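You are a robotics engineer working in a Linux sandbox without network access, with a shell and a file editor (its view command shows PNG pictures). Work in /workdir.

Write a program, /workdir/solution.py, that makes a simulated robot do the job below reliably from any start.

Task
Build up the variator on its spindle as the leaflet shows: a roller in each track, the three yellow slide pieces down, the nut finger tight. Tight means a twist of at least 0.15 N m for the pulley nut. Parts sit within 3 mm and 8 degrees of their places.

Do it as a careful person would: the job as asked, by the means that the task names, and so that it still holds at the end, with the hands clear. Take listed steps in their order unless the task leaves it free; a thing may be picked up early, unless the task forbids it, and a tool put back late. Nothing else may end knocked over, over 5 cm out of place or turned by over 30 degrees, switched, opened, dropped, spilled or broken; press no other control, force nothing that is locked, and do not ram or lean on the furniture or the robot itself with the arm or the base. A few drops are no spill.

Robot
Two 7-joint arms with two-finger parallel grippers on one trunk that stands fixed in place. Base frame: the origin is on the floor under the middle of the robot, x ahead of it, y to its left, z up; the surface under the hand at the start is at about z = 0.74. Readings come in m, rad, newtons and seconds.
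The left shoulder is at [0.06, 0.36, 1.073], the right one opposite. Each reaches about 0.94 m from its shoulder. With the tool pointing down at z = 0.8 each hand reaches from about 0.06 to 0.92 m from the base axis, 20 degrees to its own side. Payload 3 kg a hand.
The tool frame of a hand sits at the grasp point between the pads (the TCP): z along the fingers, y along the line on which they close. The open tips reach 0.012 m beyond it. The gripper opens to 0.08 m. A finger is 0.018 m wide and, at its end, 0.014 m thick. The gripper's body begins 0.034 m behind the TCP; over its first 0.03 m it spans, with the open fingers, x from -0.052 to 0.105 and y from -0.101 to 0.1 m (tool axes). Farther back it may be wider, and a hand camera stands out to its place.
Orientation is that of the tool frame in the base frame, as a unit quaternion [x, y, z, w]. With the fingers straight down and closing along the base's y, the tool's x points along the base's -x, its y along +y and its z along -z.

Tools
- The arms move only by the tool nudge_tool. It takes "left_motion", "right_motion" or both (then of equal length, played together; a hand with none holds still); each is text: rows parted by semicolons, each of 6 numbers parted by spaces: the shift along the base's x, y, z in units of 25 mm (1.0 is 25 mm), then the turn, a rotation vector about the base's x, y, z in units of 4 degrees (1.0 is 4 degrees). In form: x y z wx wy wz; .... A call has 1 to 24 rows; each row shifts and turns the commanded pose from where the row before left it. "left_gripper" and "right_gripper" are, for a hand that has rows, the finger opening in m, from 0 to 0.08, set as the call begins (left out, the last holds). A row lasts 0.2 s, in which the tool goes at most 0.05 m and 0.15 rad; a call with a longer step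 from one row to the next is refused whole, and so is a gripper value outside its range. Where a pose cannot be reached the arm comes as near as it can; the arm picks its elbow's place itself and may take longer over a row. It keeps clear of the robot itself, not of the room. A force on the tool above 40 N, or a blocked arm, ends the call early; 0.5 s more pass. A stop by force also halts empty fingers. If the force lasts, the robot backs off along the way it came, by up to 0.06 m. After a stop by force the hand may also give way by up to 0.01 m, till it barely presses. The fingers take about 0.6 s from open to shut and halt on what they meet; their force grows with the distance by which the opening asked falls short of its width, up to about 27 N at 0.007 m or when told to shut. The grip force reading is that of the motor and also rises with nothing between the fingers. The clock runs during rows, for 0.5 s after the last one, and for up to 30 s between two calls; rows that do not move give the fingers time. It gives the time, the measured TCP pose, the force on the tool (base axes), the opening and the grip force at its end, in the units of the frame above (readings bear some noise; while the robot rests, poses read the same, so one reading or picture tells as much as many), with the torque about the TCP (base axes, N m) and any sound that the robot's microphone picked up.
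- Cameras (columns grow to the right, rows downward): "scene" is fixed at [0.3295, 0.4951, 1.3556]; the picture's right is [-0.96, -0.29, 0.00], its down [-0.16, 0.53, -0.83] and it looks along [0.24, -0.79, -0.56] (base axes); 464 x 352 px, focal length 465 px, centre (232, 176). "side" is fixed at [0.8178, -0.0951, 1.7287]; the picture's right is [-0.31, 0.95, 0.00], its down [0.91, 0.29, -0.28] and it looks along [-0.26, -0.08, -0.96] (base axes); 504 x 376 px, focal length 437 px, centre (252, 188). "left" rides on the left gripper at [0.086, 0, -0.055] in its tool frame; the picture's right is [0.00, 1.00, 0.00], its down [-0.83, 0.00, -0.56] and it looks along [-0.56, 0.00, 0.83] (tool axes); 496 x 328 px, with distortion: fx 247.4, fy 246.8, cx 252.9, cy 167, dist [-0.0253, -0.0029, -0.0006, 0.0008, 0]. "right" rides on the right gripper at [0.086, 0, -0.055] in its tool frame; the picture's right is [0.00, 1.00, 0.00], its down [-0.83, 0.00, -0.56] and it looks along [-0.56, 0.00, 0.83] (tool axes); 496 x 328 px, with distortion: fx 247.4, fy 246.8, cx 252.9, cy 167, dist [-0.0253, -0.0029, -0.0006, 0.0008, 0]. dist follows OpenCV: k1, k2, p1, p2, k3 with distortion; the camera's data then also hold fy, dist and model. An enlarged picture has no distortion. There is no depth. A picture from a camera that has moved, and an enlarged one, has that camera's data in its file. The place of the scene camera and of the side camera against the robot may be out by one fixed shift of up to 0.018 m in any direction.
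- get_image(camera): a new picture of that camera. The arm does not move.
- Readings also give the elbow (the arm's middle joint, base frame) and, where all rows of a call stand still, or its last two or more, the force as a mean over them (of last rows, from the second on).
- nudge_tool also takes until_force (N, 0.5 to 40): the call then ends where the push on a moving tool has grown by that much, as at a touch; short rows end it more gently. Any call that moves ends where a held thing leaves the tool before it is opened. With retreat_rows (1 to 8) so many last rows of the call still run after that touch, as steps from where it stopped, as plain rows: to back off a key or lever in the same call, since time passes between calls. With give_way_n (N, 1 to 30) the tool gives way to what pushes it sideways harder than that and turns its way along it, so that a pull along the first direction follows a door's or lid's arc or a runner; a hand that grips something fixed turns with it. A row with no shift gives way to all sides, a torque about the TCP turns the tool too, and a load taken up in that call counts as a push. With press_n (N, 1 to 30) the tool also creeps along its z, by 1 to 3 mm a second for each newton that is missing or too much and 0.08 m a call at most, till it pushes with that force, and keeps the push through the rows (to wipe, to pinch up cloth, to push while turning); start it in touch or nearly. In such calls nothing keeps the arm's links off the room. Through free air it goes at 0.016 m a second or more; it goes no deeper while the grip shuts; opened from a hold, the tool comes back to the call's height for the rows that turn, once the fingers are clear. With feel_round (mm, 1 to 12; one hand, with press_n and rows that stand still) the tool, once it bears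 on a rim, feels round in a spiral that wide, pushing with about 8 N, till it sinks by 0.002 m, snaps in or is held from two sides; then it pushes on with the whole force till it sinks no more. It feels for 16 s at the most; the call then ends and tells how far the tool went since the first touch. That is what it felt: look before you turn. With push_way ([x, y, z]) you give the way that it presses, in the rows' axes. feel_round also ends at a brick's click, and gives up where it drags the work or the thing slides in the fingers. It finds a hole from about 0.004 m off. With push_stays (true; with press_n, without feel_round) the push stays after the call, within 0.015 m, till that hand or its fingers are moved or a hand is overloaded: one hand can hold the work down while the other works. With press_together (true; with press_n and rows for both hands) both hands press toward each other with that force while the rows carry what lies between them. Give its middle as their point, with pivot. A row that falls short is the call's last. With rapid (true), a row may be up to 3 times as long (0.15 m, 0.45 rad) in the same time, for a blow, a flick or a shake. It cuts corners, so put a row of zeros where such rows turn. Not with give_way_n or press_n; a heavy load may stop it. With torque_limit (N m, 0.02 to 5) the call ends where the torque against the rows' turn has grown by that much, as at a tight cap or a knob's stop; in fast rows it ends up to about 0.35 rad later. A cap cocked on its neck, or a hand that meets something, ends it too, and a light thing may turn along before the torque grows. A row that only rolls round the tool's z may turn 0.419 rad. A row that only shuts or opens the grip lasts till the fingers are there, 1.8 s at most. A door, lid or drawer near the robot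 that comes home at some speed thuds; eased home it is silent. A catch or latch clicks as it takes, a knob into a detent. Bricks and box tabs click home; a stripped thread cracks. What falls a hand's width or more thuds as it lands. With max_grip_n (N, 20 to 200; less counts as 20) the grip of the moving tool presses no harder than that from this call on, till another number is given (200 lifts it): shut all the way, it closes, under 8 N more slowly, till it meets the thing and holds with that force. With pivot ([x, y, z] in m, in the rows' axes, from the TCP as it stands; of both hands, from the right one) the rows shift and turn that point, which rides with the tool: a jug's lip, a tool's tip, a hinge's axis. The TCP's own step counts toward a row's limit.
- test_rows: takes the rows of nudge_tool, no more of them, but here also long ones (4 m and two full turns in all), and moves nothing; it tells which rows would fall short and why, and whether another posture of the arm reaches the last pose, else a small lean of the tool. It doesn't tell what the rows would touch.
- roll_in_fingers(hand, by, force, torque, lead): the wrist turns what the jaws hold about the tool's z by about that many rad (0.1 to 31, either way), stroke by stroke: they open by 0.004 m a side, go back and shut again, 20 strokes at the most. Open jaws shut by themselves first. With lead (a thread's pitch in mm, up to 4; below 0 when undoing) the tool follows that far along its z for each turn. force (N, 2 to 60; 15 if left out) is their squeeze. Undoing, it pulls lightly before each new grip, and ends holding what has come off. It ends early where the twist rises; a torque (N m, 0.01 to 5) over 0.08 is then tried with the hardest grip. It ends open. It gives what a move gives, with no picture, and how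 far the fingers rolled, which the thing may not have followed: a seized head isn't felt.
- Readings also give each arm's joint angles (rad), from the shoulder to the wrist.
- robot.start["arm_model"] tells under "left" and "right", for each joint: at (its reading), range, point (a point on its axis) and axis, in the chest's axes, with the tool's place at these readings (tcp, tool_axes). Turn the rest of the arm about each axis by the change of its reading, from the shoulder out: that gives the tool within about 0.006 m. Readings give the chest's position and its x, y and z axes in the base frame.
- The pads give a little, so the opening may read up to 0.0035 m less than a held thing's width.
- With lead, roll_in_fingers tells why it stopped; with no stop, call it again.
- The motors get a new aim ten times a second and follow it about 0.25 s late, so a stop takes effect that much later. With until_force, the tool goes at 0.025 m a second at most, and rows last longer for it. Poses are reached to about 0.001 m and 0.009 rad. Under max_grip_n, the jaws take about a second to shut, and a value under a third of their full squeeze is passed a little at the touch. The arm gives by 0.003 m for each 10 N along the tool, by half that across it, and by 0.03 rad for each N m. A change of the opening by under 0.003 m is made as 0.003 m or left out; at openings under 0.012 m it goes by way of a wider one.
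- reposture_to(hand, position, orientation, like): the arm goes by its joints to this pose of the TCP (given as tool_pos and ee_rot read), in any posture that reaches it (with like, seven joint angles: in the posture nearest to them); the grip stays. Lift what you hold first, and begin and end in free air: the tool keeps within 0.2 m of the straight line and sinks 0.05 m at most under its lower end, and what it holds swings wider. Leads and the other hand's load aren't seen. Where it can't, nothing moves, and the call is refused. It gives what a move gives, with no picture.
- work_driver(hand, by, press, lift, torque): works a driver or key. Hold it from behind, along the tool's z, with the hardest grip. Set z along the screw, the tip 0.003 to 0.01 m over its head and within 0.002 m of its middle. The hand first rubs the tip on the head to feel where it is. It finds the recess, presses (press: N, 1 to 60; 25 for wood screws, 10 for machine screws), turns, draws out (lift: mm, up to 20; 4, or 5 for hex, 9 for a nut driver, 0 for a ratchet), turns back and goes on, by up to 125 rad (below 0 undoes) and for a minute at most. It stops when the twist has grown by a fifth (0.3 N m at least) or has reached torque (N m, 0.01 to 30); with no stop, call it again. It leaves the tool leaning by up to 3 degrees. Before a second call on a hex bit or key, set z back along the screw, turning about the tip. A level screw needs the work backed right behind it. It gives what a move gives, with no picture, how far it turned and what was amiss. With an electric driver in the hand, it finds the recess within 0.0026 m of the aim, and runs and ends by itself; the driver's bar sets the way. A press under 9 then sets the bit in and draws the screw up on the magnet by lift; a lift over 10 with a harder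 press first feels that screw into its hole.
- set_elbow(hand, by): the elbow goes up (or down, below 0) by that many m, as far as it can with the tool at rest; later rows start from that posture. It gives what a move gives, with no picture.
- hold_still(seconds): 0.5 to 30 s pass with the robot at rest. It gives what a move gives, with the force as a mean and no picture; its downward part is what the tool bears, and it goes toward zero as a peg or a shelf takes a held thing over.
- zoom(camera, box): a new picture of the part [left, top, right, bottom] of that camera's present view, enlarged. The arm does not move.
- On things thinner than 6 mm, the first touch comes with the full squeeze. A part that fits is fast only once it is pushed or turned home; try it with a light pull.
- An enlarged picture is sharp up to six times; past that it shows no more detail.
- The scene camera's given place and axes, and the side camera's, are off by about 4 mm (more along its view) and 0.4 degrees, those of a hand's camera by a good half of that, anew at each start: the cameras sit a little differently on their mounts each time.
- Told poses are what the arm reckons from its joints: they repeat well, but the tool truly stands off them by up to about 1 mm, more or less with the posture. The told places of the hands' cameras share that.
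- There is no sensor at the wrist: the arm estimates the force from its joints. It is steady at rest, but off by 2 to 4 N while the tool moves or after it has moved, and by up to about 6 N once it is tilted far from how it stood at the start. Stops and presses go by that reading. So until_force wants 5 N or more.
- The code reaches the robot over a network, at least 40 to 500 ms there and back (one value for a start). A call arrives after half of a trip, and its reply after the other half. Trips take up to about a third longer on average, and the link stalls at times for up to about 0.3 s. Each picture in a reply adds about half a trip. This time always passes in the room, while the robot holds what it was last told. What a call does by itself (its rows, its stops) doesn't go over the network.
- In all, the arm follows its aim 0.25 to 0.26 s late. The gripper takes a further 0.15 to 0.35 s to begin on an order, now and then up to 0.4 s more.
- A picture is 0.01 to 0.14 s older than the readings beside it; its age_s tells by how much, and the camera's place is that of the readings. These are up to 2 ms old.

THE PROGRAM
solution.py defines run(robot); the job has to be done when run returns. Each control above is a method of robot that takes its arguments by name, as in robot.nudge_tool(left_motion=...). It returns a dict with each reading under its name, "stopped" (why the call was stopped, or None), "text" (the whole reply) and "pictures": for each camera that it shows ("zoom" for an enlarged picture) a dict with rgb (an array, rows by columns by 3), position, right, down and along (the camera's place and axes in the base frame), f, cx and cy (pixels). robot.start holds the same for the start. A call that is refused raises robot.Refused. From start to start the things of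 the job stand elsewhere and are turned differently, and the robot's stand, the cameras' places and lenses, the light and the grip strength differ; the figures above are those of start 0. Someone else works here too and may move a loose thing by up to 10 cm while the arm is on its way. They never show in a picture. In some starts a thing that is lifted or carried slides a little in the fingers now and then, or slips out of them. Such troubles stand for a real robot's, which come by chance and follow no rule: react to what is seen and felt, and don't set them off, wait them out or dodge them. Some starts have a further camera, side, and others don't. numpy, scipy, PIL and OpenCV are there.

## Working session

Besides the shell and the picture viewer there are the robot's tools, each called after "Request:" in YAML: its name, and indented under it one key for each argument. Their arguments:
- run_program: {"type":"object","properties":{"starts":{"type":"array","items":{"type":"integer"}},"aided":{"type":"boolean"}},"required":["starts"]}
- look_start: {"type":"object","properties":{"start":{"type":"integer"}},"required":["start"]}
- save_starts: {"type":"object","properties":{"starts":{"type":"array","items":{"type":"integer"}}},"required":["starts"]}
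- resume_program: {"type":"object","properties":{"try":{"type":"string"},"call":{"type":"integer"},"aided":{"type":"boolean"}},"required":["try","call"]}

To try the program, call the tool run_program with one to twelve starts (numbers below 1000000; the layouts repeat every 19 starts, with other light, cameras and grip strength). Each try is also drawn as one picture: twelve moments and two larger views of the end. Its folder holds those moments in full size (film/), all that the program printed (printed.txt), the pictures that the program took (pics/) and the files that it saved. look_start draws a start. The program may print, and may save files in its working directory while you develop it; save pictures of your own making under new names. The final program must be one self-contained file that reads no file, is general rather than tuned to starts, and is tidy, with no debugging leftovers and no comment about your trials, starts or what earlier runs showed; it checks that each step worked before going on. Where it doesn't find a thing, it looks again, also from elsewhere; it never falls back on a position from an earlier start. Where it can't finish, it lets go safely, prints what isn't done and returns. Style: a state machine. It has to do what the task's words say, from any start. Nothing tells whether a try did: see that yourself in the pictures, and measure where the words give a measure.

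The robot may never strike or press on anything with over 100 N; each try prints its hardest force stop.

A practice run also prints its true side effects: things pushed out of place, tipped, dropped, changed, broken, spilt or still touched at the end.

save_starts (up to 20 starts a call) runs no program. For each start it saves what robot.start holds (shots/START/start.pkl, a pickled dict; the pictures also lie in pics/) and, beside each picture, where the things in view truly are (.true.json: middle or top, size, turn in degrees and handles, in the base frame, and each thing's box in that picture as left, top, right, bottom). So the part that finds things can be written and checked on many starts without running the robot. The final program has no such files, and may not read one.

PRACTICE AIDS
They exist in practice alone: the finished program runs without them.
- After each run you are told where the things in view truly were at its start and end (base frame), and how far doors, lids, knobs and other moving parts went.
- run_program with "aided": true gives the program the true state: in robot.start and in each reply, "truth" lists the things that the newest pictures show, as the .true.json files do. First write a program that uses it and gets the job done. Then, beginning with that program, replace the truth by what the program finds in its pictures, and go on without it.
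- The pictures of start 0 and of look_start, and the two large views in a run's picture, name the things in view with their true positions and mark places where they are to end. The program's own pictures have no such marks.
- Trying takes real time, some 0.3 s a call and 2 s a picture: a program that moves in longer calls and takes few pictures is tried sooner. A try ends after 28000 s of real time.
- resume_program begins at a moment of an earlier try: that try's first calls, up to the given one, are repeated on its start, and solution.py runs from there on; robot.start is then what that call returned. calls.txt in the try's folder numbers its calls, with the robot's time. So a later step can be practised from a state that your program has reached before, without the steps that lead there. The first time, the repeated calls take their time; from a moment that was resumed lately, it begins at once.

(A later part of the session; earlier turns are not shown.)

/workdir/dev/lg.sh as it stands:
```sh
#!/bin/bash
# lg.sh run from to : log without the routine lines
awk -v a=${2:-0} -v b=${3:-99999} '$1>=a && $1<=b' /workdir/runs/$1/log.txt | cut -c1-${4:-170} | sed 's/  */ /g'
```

Request:
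run_program:
  starts: [3,8,9,10,11,12]

```text
start 3: the program ran to its end; ended at 838 s after 450 calls; force stops 0; side effects: none; picture: runs/029_start3/film.png
truly, at the start (base frame, m): pulley boss middle [0.594, -0.47, 0.755], turned -22.0 degrees; sliding sheave middle [0.709, -0.395, 0.76], turned 160.0 degrees; roller weight middle [0.471, -0.07, 0.749], turned 136.0 degrees; roller weight middle [0.496, -0.233, 0.749], turned -82.0 degrees; roller weight middle [0.524, -0.175, 0.749], turned 137.0 degrees; roller weight middle [0.804, -0.021, 0.749], turned 101.0 degrees; roller weight middle [0.453, -0.236, 0.749], turned -49.0 degrees; roller weight middle [0.563, -0.145, 0.749], turned 97.0 degrees; ramp plate middle [0.564, -0.327, 0.754], turned -85.0 degrees; slide piece middle [0.53, -0.235, 0.748], turned -131.0 degrees; slide piece middle [0.794, -0.162, 0.748], turned -89.0 degrees; slide piece middle [0.478, -0.129, 0.748], turned -121.0 degrees; pulley washer middle [0.741, -0.197, 0.741], turned -57.0 degrees; pulley nut middle [0.539, -0.084, 0.747], turned 173.0 degrees; steel plate middle [0.49, 0.067, 0.751], turned -90.0 degrees; steel plate middle [0.615, 0.067, 0.751], turned -90.0 degrees
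truly, at the end (base frame, m): pulley boss middle [0.633, -0.235, 0.785], turned 36.0 degrees; sliding sheave middle [0.633, -0.235, 0.79], turned 151.0 degrees; roller weight middle [0.634, -0.264, 0.79], turned 91.0 degrees; roller weight middle [0.609, -0.25, 0.79], turned -149.0 degrees; roller weight middle [0.658, -0.249, 0.79], turned 151.0 degrees; roller weight middle [0.608, -0.222, 0.79], turned -29.0 degrees; roller weight middle [0.657, -0.221, 0.79], turned 31.0 degrees; roller weight middle [0.633, -0.207, 0.79], turned 91.0 degrees; ramp plate middle [0.633, -0.235, 0.807], turned 150.0 degrees; slide piece middle [0.655, -0.197, 0.804], turned 60.0 degrees; slide piece middle [0.655, -0.273, 0.804], turned -60.0 degrees; slide piece middle [0.589, -0.235, 0.804], turned -180.0 degrees; pulley washer middle [0.633, -0.235, 0.815], turned 161.0 degrees; pulley nut middle [0.633, -0.235, 0.823], turned 139.0 degrees; leaflet middle [0.948, -0.274, 0.873], turned -92.0 degrees; steel plate middle [0.615, 0.067, 0.751], turned -90.0 degrees
set the roller aside
set the roller aside
inspect: a roller no longer sits right
set the slide piece aside
set the slide piece aside
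set the slide piece aside
tightened the nut
the variator is built up and the nut is tight

start 8: the program ran to its end; ended at 419 s after 312 calls; force stops 0; side effects: none; picture: runs/029_start8/film.png
truly, at the start (base frame, m): pulley boss middle [0.756, -0.143, 0.755], turned -60.0 degrees; sliding sheave middle [0.67, -0.514, 0.76], turned 133.0 degrees; roller weight middle [0.53, -0.183, 0.749], turned 109.0 degrees; roller weight middle [0.45, -0.275, 0.749], turned 25.0 degrees; roller weight middle [0.614, -0.218, 0.749], turned 90.0 degrees; roller weight middle [0.756, -0.344, 0.749], turned -14.0 degrees; roller weight middle [0.489, -0.366, 0.749], turned 134.0 degrees; roller weight middle [0.531, -0.26, 0.749], turned -80.0 degrees; ramp plate middle [0.491, -0.537, 0.747], turned 70.0 degrees; slide piece middle [0.802, -0.236, 0.748], turned -153.0 degrees; slide piece middle [0.539, -0.329, 0.748], turned -21.0 degrees; slide piece middle [0.722, -0.309, 0.748], turned 48.0 degrees; pulley washer middle [0.731, -0.235, 0.741], turned -119.0 degrees; pulley nut middle [0.457, -0.171, 0.747], turned 145.0 degrees; steel plate middle [0.615, 0.017, 0.751], turned -90.0 degrees; steel plate middle [0.49, 0.017, 0.751], turned -90.0 degrees
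truly, at the end (base frame, m): pulley boss middle [0.634, -0.285, 0.785], turned -113.0 degrees; sliding sheave middle [0.634, -0.285, 0.79], turned 154.0 degrees; roller weight middle [0.632, -0.256, 0.79], turned 94.0 degrees; roller weight middle [0.657, -0.269, 0.79], turned 34.0 degrees; roller weight middle [0.611, -0.301, 0.79], turned 34.0 degrees; roller weight middle [0.659, -0.297, 0.79], turned -26.0 degrees; roller weight middle [0.634, -0.313, 0.792], turned 94.0 degrees; roller weight middle [0.609, -0.273, 0.79], turned 154.0 degrees; ramp plate middle [0.491, -0.537, 0.747], turned 70.0 degrees; slide piece middle [0.802, -0.236, 0.748], turned -153.0 degrees; slide piece middle [0.539, -0.329, 0.748], turned -21.0 degrees; slide piece middle [0.722, -0.309, 0.748], turned 48.0 degrees; pulley washer middle [0.731, -0.235, 0.741], turned -119.0 degrees; pulley nut middle [0.457, -0.171, 0.747], turned 145.0 degrees; steel plate middle [0.615, 0.017, 0.751], turned -90.0 degrees; leaflet middle [0.954, -0.352, 0.873], turned -86.0 degrees
approach: the boss is not where it was
check: the roller does not sit right
check: the roller does not sit right
check: the roller does not sit right
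set the roller aside
the roller cannot be taken
not fitted: roller, ramp plate, slide piece, washer, nut

start 9: the program ran to its end; ended at 1887 s after 483 calls; force stops 0; side effects: none; picture: runs/029_start9/film.png
truly, at the start (base frame, m): pulley boss middle [0.523, -0.103, 0.755], turned -99.0 degrees; sliding sheave middle [0.55, -0.338, 0.76], turned -100.0 degrees; roller weight middle [0.311, -0.004, 0.749], turned -86.0 degrees; roller weight middle [0.387, -0.199, 0.749], turned -61.0 degrees; roller weight middle [0.679, -0.217, 0.749], turned -53.0 degrees; roller weight middle [0.399, -0.133, 0.749], turned 124.0 degrees; roller weight middle [0.631, -0.108, 0.749], turned -38.0 degrees; roller weight middle [0.304, -0.165, 0.749], turned 84.0 degrees; ramp plate middle [0.324, -0.281, 0.754], turned 86.0 degrees; slide piece middle [0.394, -0.007, 0.748], turned 168.0 degrees; slide piece middle [0.638, 0.007, 0.748], turned -54.0 degrees; slide piece middle [0.653, -0.308, 0.748], turned -25.0 degrees; pulley washer middle [0.574, -0.222, 0.741], turned -71.0 degrees; pulley nut middle [0.639, -0.063, 0.747], turned 57.0 degrees; steel plate middle [0.465, 0.117, 0.751], turned -90.0 degrees; steel plate middle [0.59, 0.117, 0.751], turned -90.0 degrees
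truly, at the end (base frame, m): pulley boss middle [0.483, -0.185, 0.785], turned -115.0 degrees; sliding sheave middle [0.483, -0.185, 0.79], turned -96.0 degrees; roller weight middle [0.486, -0.157, 0.79], turned -96.0 degrees; roller weight middle [0.506, -0.201, 0.79], turned -36.0 degrees; roller weight middle [0.48, -0.213, 0.79], turned -96.0 degrees; roller weight middle [0.46, -0.168, 0.79], turned 144.0 degrees; roller weight middle [0.457, -0.196, 0.79], turned 24.0 degrees; roller weight middle [0.508, -0.173, 0.79], turned -156.0 degrees; ramp plate middle [0.483, -0.185, 0.807], turned 23.0 degrees; slide piece middle [0.439, -0.18, 0.804], turned 174.0 degrees; slide piece middle [0.51, -0.149, 0.804], turned 54.0 degrees; slide piece middle [0.5, -0.225, 0.804], turned -66.0 degrees; pulley washer middle [0.483, -0.185, 0.815], turned -84.0 degrees; pulley nut middle [0.483, -0.185, 0.823], turned 93.0 degrees; friction plate middle [0.341, 0.343, 0.752], turned -90.0 degrees; release bearing middle [0.34, 0.227, 0.745], turned -90.0 degrees
set the roller aside
set the washer aside
set the ramp plate aside
tighten: the nut does not screw down
tighten: the nut does not screw down
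tighten: the nut does not screw down
tightened the nut
the variator is built up and the nut is tight

start 10: the program ran to its end; ended at 1090 s after 464 calls; force stops 0; side effects: none; picture: runs/029_start10/film.png
truly, at the start (base frame, m): pulley boss middle [0.3, -0.263, 0.755], turned -4.0 degrees; sliding sheave middle [0.591, -0.353, 0.76], turned -46.0 degrees; roller weight middle [0.352, -0.21, 0.749], turned -98.0 degrees; roller weight middle [0.442, -0.305, 0.749], turned 73.0 degrees; roller weight middle [0.334, -0.043, 0.749], turned -24.0 degrees; roller weight middle [0.561, -0.091, 0.749], turned 59.0 degrees; roller weight middle [0.372, -0.095, 0.749], turned 25.0 degrees; roller weight middle [0.317, 0.011, 0.749], turned 151.0 degrees; ramp plate middle [0.365, -0.452, 0.747], turned -167.0 degrees; slide piece middle [0.624, -0.199, 0.748], turned 50.0 degrees; slide piece middle [0.278, -0.161, 0.748], turned 70.0 degrees; slide piece middle [0.545, -0.228, 0.748], turned 74.0 degrees; pulley washer middle [0.588, -0.143, 0.741], turned -104.0 degrees; pulley nut middle [0.398, -0.047, 0.747], turned 25.0 degrees; steel plate middle [0.465, 0.117, 0.751], turned -90.0 degrees; steel plate middle [0.59, 0.117, 0.751], turned -90.0 degrees
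truly, at the end (base frame, m): pulley boss middle [0.483, -0.185, 0.785], turned 40.0 degrees; sliding sheave middle [0.483, -0.185, 0.79], turned -94.0 degrees; roller weight middle [0.46, -0.169, 0.79], turned -35.0 degrees; roller weight middle [0.509, -0.173, 0.79], turned -154.0 degrees; roller weight middle [0.507, -0.201, 0.79], turned -34.0 degrees; roller weight middle [0.486, -0.157, 0.79], turned 86.0 degrees; roller weight middle [0.458, -0.197, 0.79], turned -154.0 degrees; roller weight middle [0.482, -0.213, 0.79], turned 86.0 degrees; ramp plate middle [0.483, -0.185, 0.807], turned 145.0 degrees; slide piece middle [0.508, -0.149, 0.804], turned 56.0 degrees; slide piece middle [0.502, -0.225, 0.804], turned -64.0 degrees; slide piece middle [0.44, -0.182, 0.804], turned 176.0 degrees; pulley washer middle [0.483, -0.185, 0.815], turned -55.0 degrees; pulley nut middle [0.483, -0.185, 0.823], turned 37.0 degrees; friction plate middle [0.341, 0.343, 0.752], turned -90.0 degrees; release bearing middle [0.34, 0.227, 0.745], turned -90.0 degrees
set the boss aside
set the roller aside
set the roller aside
set the ramp plate aside
set the slide piece aside
set the slide piece aside
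fit: the washer sits 3.6 mm and 6 degrees off in the fingers
set the washer aside
tightened the nut
the variator is built up and the nut is tight

start 11: the program ran to its end; ended at 1052 s after 475 calls; force stops 1, the hardest at 40 N; side effects: none; picture: runs/029_start11/film.png
truly, at the start (base frame, m): pulley boss middle [0.471, -0.404, 0.757], turned 180.0 degrees; sliding sheave middle [0.664, -0.462, 0.76], turned -159.0 degrees; roller weight middle [0.712, -0.154, 0.749], turned 146.0 degrees; roller weight middle [0.678, -0.346, 0.749], turned 158.0 degrees; roller weight middle [0.49, -0.229, 0.749], turned 34.0 degrees; roller weight middle [0.445, -0.269, 0.749], turned -142.0 degrees; roller weight middle [0.533, -0.191, 0.749], turned 62.0 degrees; roller weight middle [0.735, -0.075, 0.749], turned -143.0 degrees; ramp plate middle [0.421, -0.495, 0.754], turned -176.0 degrees; slide piece middle [0.488, -0.169, 0.748], turned -4.0 degrees; slide piece middle [0.493, -0.303, 0.748], turned -128.0 degrees; slide piece middle [0.4, -0.071, 0.748], turned 161.0 degrees; pulley washer middle [0.728, -0.195, 0.741], turned -96.0 degrees; pulley nut middle [0.725, -0.326, 0.747], turned -80.0 degrees; steel plate middle [0.565, 0.017, 0.751], turned -90.0 degrees; clutch bolt middle [0.628, 0.123, 0.755], turned -90.0 degrees
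truly, at the end (base frame, m): pulley boss middle [0.583, -0.284, 0.785], turned 90.0 degrees; sliding sheave middle [0.583, -0.285, 0.79], turned -85.0 degrees; roller weight middle [0.586, -0.313, 0.79], turned 95.0 degrees; roller weight middle [0.558, -0.273, 0.79], turned 155.0 degrees; roller weight middle [0.58, -0.256, 0.79], turned 95.0 degrees; roller weight middle [0.606, -0.269, 0.79], turned -145.0 degrees; roller weight middle [0.56, -0.301, 0.79], turned 35.0 degrees; roller weight middle [0.609, -0.297, 0.79], turned 155.0 degrees; ramp plate middle [0.583, -0.285, 0.807], turned -86.0 degrees; slide piece middle [0.608, -0.321, 0.804], turned -55.0 degrees; slide piece middle [0.602, -0.245, 0.804], turned 65.0 degrees; slide piece middle [0.539, -0.288, 0.804], turned -175.0 degrees; pulley washer middle [0.583, -0.285, 0.815], turned -92.0 degrees; pulley nut middle [0.583, -0.285, 0.823], turned -40.0 degrees; leaflet middle [0.903, -0.313, 0.873], turned -85.0 degrees; steel plate middle [0.565, 0.017, 0.751], turned -90.0 degrees
set the slide piece aside
set the roller aside
take: the ramp plate is not between the fingers
set the ramp plate aside
set the slide piece aside
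tightened the nut
the variator is built up and the nut is tight

start 12: the program ran to its end; ended at 786 s after 407 calls; force stops 0; side effects: none; picture: runs/029_start12/film.png
truly, at the start (base frame, m): pulley boss middle [0.463, -0.004, 0.755], turned 12.0 degrees; sliding sheave middle [0.69, -0.358, 0.76], turned 118.0 degrees; roller weight middle [0.507, -0.085, 0.749], turned -119.0 degrees; roller weight middle [0.401, -0.152, 0.749], turned 135.0 degrees; roller weight middle [0.759, -0.059, 0.749], turned -9.0 degrees; roller weight middle [0.709, -0.064, 0.749], turned -40.0 degrees; roller weight middle [0.662, -0.246, 0.749], turned -26.0 degrees; roller weight middle [0.628, -0.1, 0.749], turned 170.0 degrees; ramp plate middle [0.503, -0.412, 0.753], turned 1.0 degrees; slide piece middle [0.385, -0.31, 0.748], turned 82.0 degrees; slide piece middle [0.481, -0.25, 0.748], turned -121.0 degrees; slide piece middle [0.454, -0.07, 0.748], turned -37.0 degrees; pulley washer middle [0.713, -0.17, 0.749], turned -94.0 degrees; pulley nut middle [0.557, -0.303, 0.747], turned 159.0 degrees; steel plate middle [0.44, 0.117, 0.751], turned -90.0 degrees; steel plate middle [0.565, 0.117, 0.751], turned -90.0 degrees
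truly, at the end (base frame, m): pulley boss middle [0.583, -0.185, 0.785], turned 27.0 degrees; sliding sheave middle [0.583, -0.185, 0.79], turned 153.0 degrees; roller weight middle [0.559, -0.201, 0.79], turned -147.0 degrees; roller weight middle [0.584, -0.213, 0.79], turned 93.0 degrees; roller weight middle [0.607, -0.169, 0.79], turned 33.0 degrees; roller weight middle [0.608, -0.197, 0.79], turned -27.0 degrees; roller weight middle [0.558, -0.172, 0.79], turned -27.0 degrees; roller weight middle [0.582, -0.157, 0.79], turned -87.0 degrees; ramp plate middle [0.583, -0.185, 0.807], turned 32.0 degrees; slide piece middle [0.539, -0.187, 0.804], turned -177.0 degrees; slide piece middle [0.604, -0.146, 0.804], turned 63.0 degrees; slide piece middle [0.607, -0.222, 0.804], turned -57.0 degrees; pulley washer middle [0.584, -0.185, 0.815], turned -169.0 degrees; pulley nut middle [0.583, -0.185, 0.823], turned 78.0 degrees; leaflet middle [0.894, -0.193, 0.873], turned -89.0 degrees; friction plate middle [0.441, 0.343, 0.752], turned -90.0 degrees
set the roller aside
set the slide piece aside
set the washer aside
tightened the nut
the variator is built up and the nut is tight
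```

```bash
cd /workdir; echo == 8; dev/lg.sh 029_start8 255 420 190 | grep -v "looks\|survey" | head -70
```

```text
== 8
 260 64 creep True [ 0.1 0. 10.2 -0.2 -0.2 0.3] [-1.9 -0.2 2.3]
 263 64 let go at [-0.3 -0.5 6.7 0. 0.3 0.3]
 263 64 sheave 0.57 [-0.3 -0.3 61.7] []
 263 65 sits roller True 0.8 [-1.2 0.4 0.2 0.1 -0.1]
 263 65 >> fitted the roller
 263 65 choose approach ('roller', 14, 'direct', [615.0, -208.0, 761.0], 'yaw', 90, 'lean', 30)
 270 66 approach take [ 613.7 -216.8 749.6 -0.1 0.1 90.3] True ('roller', 9, 'direct', [614.0, -208.0, 761.0], 'yaw', 90, 'lean', 30)
 278 66 in hand True 0.8 [0. 0. 0. 0. 0. 0.]
 280 66 taken 12.9
 288 66 in hand True 0.83 [-0.4 -0. -0.4 0.3 0. -0.5]
 288 67 sheave 0.55 [-0.5 -0.1 61.8] []
 295 67 creep True [ 0.5 -0.1 4. 0.3 0. 0.1] [-0.2 1.4 0.4]
 298 67 let go at [-0.1 -0.2 0.9 0.2 -0.1 0.1]
 298 68 sheave 0.59 [-0.2 -0. 62.4] []
 298 68 sits roller True 0.82 [-1. -0.1 0.3 0.2 0. ]
 298 68 >> fitted the roller
 298 68 choose approach ('roller', 22, 'direct', [486.0, -363.0, 756.0], 'yaw', 134, 'lean', 10)
 302 69 approach approach [ 488.1 -365.2 749.6 0. -0. 134. ] True ('roller', 7, 'direct', [485.0, -362.0, 763.0], 'yaw', 134, 'lean', 10)
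 304 69 approach take [ 488.4 -365. 749.6 0.1 -0. 133.9] True ('roller', 9, 'direct', [485.0, -362.0, 763.0], 'yaw', 134, 'lean', 10)
 313 69 in hand True 0.82 [-0.2 -0.3 -0.3 0. 0. -0.2]
 315 69 taken 12.9
 322 70 in hand True 0.74 [-0.2 -0.1 -0.2 0.4 0. -0.1]
 322 71 sheave 0.6 [-0.2 0.1 62.5] []
 329 71 creep True [ 0.8 -0.2 9.9 0.1 0.1 -0. ] [-2.8 0.2 0.8]
 332 71 let go at [-0.4 0. 5.9 0.1 0.1 -0. ]
 332 72 sheave 0.58 [ 0.2 -0.3 64. ] []
 332 72 sits roller False 0.33 [ 1.3 -3. 5.2 17.2 3.4]
 332 72 >> check: the roller does not sit right
 336 72 choose press_home 
 344 72 creep True [ 0.2 -0.2 4.6 -0.3 -0.5 0.1] [-1.7 -0.3 1.6]
 346 73 sheave 0.59 [ 0.4 -0. 64.1] []
 346 73 sits roller False 0.46 [ 0.3 -2.5 3.1 19.6 2.9]
 346 73 >> check: the roller does not sit right
 349 73 choose press_home 
 357 73 creep True [ 0.8 -0.4 4.8 -0.2 -0. -0.1] [-0.7 1.2 1.9]
 358 74 sheave 0.59 [ 0.3 0.1 64.4] []
 358 75 sits roller False 0.45 [ 0.7 -2.5 4.1 17.3 0.8]
 358 75 >> check: the roller does not sit right
 362 75 choose approach ('roller', 51, 'fetch', [530.0, -260.0, 759.0], 'yaw', -170, 'lean', 5)
 365 76 approach take [ 529.6 -259.7 749.6 0.1 -0.1 100.2] True ('roller', 48, 'fetch', [529.0, -260.0, 760.0], 'yaw', -170, 'lean', 5)
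 372 76 in hand True 0.62 [-0.3 -0.2 -0.4 -0. -0. 0.3]
 374 76 taken 16.7
 376 76 in hand True 0.61 [-0.2 -0.3 -0.3 -0. -0.1 0.1]
 381 76 creep True [-0.1 0. 3.6 -0.1 -0.1 0.1] [-1.1 -0.2 0.8]
 385 76 let go at [-0.5 -0. 0.2 -0.1 -0.1 -0. ]
 385 76 >> set the roller aside
 385 76 choose approach ('roller', 11, 'direct', [481.0, -257.0, 762.0], 'yaw', 105, 'lean', 20)
 389 77 approach take [ 483.4 -263.5 749.6 0. -0. 104.7] True ('roller', 7, 'direct', [482.0, -257.0, 762.0], 'yaw', 105, 'lean', 20)
 395 77 in hand True 0.78 [-0.5 -0.3 -0.6 0.1 0. 0. ]
 397 77 taken 12.9
 404 77 in hand True 0.8 [-0.5 0. -0.6 0.1 -0. -0.2]
 404 78 sheave 0.55 [ 0.1 0.3 64.4] []
 411 78 creep True [ 0.3 0.2 9.1 0. -0.2 -0.1] [-0.7 0.3 0.1]
 414 78 let go at [-0.2 0. 6.3 0.2 0.2 -0. ]
 414 79 sheave 0.61 [ 0.6 0.4 63.8] []
 414 79 sits roller True 0.77 [-1.6 0.2 0.1 0. -0.1]
 414 79 >> fitted the roller
 414 80 >> the roller cannot be taken
 414 80 choose give_up 
 419 80 >> not fitted: roller, ramp plate, slide piece, washer, nut
```

```bash
cd /workdir; echo == 9; grep -A100 "choose approach ('nut'" runs/029_start9/log.txt | grep -v "looks\|survey" | sed 's/  */ /g' | cut -c1-200 | head -48; echo == 11; grep -B6 -A4 STOP runs/029_start11/log.txt | grep -v looks | sed 's/  */ /g' | cut -c1-260; echo == 3; grep -B8 -A8 "no longer" runs/029_start3/log.txt | grep -v looks | sed 's/  */ /g' | cut -c1-150
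```

```text
== 9
 548 69 choose approach ('nut', 2, 'direct', [639.0, -62.0, 756.0], 'yaw', 28, 'lean', 0)
 555 70 approach take [638.3 -63. 741.3 -0.3 0. 27.6] False ('nut', 1, 'direct', [638.0, -63.0, 758.0], 'yaw', -32, 'lean', 0)
 562 71 in hand True 0.73 [ 0. 0.3 0.1 -0.2 -0.2 0.3]
 564 71 taken 18.6
 568 71 in hand True 0.64 [ 0.1 0. 0.2 -0.2 -0.2 0.2]
 574 71 creep True [-0.1 -0. 11.7 -0.1 -0.1 -0.1] [ 2.9 1.7 -1.6]
 634 71 roll None 17.63 [ 482.9 -184.7 837.9] 29.6
 634 72 sits nut False 0.69 [ -0.1 -0.1 4.9 0. -19.7]
 704 72 roll None 18.85 [ 482.9 -184.8 834.5] 29.6
 704 73 sits nut True 0.66 [ -0.1 -0.1 1.2 0.2 -20.4]
 768 73 roll None 15.71 [ 482.9 -185.1 833. ] 29.8
 768 74 sits nut True 0.69 [-0.2 -0. 0.9 0.3 19.3]
 790 74 roll the twist at the wrist rose to the torque asked for 0.21 [ 482.6 -185.4 833.4] 33.8
 790 74 sits nut True 0.63 [ 0.6 0.1 0.9 0.5 18.6]
 861 74 roll None 19.02 [ 483.2 -184.9 833.8] 30.2
 861 75 sits nut True 0.67 [-0.1 -0.2 1.1 0.2 16.2]
 935 75 roll None 14.66 [ 483.3 -184.8 834.1] 30.7
 935 76 sits nut True 0.67 [ 0.1 -0.1 0.8 0.3 14. ]
 995 76 roll None 11.69 [ 483.3 -184.7 836.2] 30.2
 995 77 sits nut True 0.69 [-0.2 -0.2 1.1 0.2 12.1]
 1058 77 roll None 15.71 [ 482.7 -185.9 835.7] 30.7
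 1058 78 sits nut True 0.7 [ 0.1 -0.2 1. 0.1 10.9]
 1061 78 >> tighten: the nut does not screw down
 1063 78 choose approach ('nut', 22, 'direct', [483.0, -185.0, 833.0], 'yaw', -51, 'lean', 0)
 1070 79 approach take [ 483.1 -184.4 817.8 4.2 2.4 -170.1] False ('nut', 20, 'direct', [482.0, -185.0, 834.0], 'yaw', 10, 'lean', 3)
 1077 80 in hand True 0.68 [ 0.2 -0.4 -0.2 1.4 2.7 1.1]
 1079 80 taken 18.7
 1090 80 roll the twist at the wrist rose to the torque asked for 0.04 [ 482.8 -185. 834.4] 29.8
 1090 81 sits nut True 0.67 [-0. -0.4 0.8 0.2 10.6]
 1160 81 roll None 6.21 [ 482.4 -185. 834.8] 29.8
 1160 82 sits nut True 0.68 [-0. -0.3 1. 0.3 9.1]
 1214 82 roll it turns too hard, or the strokes slip, at about 0.21 N m 5.66 [ 482.3 -185.3 837.2] 30.2
 1214 82 sits nut True 0.63 [ 0.1 -0.4 0.9 0.3 8.3]
 1275 82 roll it turns too hard, or the strokes slip, at about 0.15 N m 6.68 [ 482.5 -185.1 842.6] 32.0
 1275 83 sits nut True 0.65 [ 0.2 -0.5 0.8 0.3 8. ]
 1278 83 roll the jaws are shut, and hold nothing 0.0 [ 482.5 -185.1 842.6] 0.0
 1278 84 sits nut True 0.64 [ 0.1 -0.4 0.8 0.2 8.1]
 1282 84 roll the jaws are shut, and hold nothing 0.0 [ 482.5 -185.1 842.6] 0.0
 1282 85 sits nut True 0.63 [ 0.1 -0.4 0.8 0.1 8.1]
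 1285 85 roll the jaws are shut, and hold nothing 0.0 [ 482.5 -185.1 842.6] 0.0
 1285 85 sits nut True 0.63 [ 0.1 -0.4 0.8 0.2 8.1]
 1288 85 roll the jaws are shut, and hold nothing 0.0 [ 482.5 -185.1 842.6] 0.0
 1288 86 sits nut True 0.63 [ 0.1 -0.4 0.8 0.1 8.1]
 1290 86 >> tighten: the nut does not screw down
 1292 86 choose approach ('nut', 21, 'direct', [483.0, -185.0, 833.0], 'yaw', 6, 'lean', 0)
 1297 87 approach take [ 482.5 -185. 818.4 0. -0.7 5.3] False ('nut', 13, 'direct', [482.0, -185.0, 835.0], 'yaw', 5, 'lean', 1)
 1304 88 in hand True 0.69 [ 0.2 0. 0.2 -0. 0.4 -0.8]
 1306 88 taken 18.6
== 11
 88 22 choose approach ('slide piece', 46, 'fetch', [494.0, -303.0, 762.0], 'yaw', -39, 'lean', 0)
 92 23 approach take [ 493.6 -303.8 740.7 0. -0. -127.8] True ('slide piece', 45, 'fetch', [494.0, -304.0, 762.0], 'yaw', -38, 'lean', 0)
 101 23 in hand True 0.73 [-0.5 0.3 -0.6 0.1 -0.7 -0.2]
 102 23 taken 12.7
 104 24 in hand True 0.71 [-0.4 0.2 -0.4 -0.8 -0.7 -0.3]
 110 24 STOP nudge_tool stopped in row 9 (right hand): the force on the tool passed its limit at 40 N (the readings are from after the stop); the commanded pose is now the measured one [ 533.6 -434.1 761.8 -89.6 -155.5 -0.9] 1, the hardest at 40 N
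 111 24 creep True [ 0.3 0.1 4. 0.1 -0.2 0.1] [ 1.1 -0.7 0.2]
 114 24 let go at [-0.7 0.4 1.2 0.5 -0.9 0. ]
 114 24 >> set the slide piece aside
 114 24 choose approach ('sliding sheave', 1, 'direct', [664.0, -461.0, 777.0], 'yaw', -54, 'lean', 0)
== 3
 346 53 choose inspect 
 346 54 sheave 0.65 [ 0.1 -0.1 61. ] []
 346 55 sits roller True 0.72 [ 1.4 1.8 0.1 0.3 -0. ]
 351 55 sits roller True 0.72 [ 0.8 -0.7 0.1 0. -0.1]
 351 55 sits roller True 0.81 [-0.5 -0.9 -0.4 0.1 0. ]
 351 56 sits roller True 0.73 [ 0.7 1.5 -1.2 0.1 0.1]
 351 56 sits roller True 0.8 [-0. -1.3 -0.1 0.1 0.1]
 351 57 sits roller False 0.7 [-1.5 -0.2 7.1 1.8 0.6]
 351 57 >> inspect: a roller no longer sits right
 355 57 choose press_home 
 363 58 sheave 0.62 [-0.2 0. 61. ] []
 363 58 sits roller True 0.78 [-0.6 0.3 -0.3 0.1 -0.1]
 363 58 >> fitted the roller
 363 58 choose inspect 
 363 59 sheave 0.64 [-0.1 0. 61.1] []
 363 59 sits roller True 0.71 [0.9 1.2 0.5 0. 0. ]
 368 60 sits roller True 0.74 [ 1.4 -0.6 0.3 0. 0.1]
```

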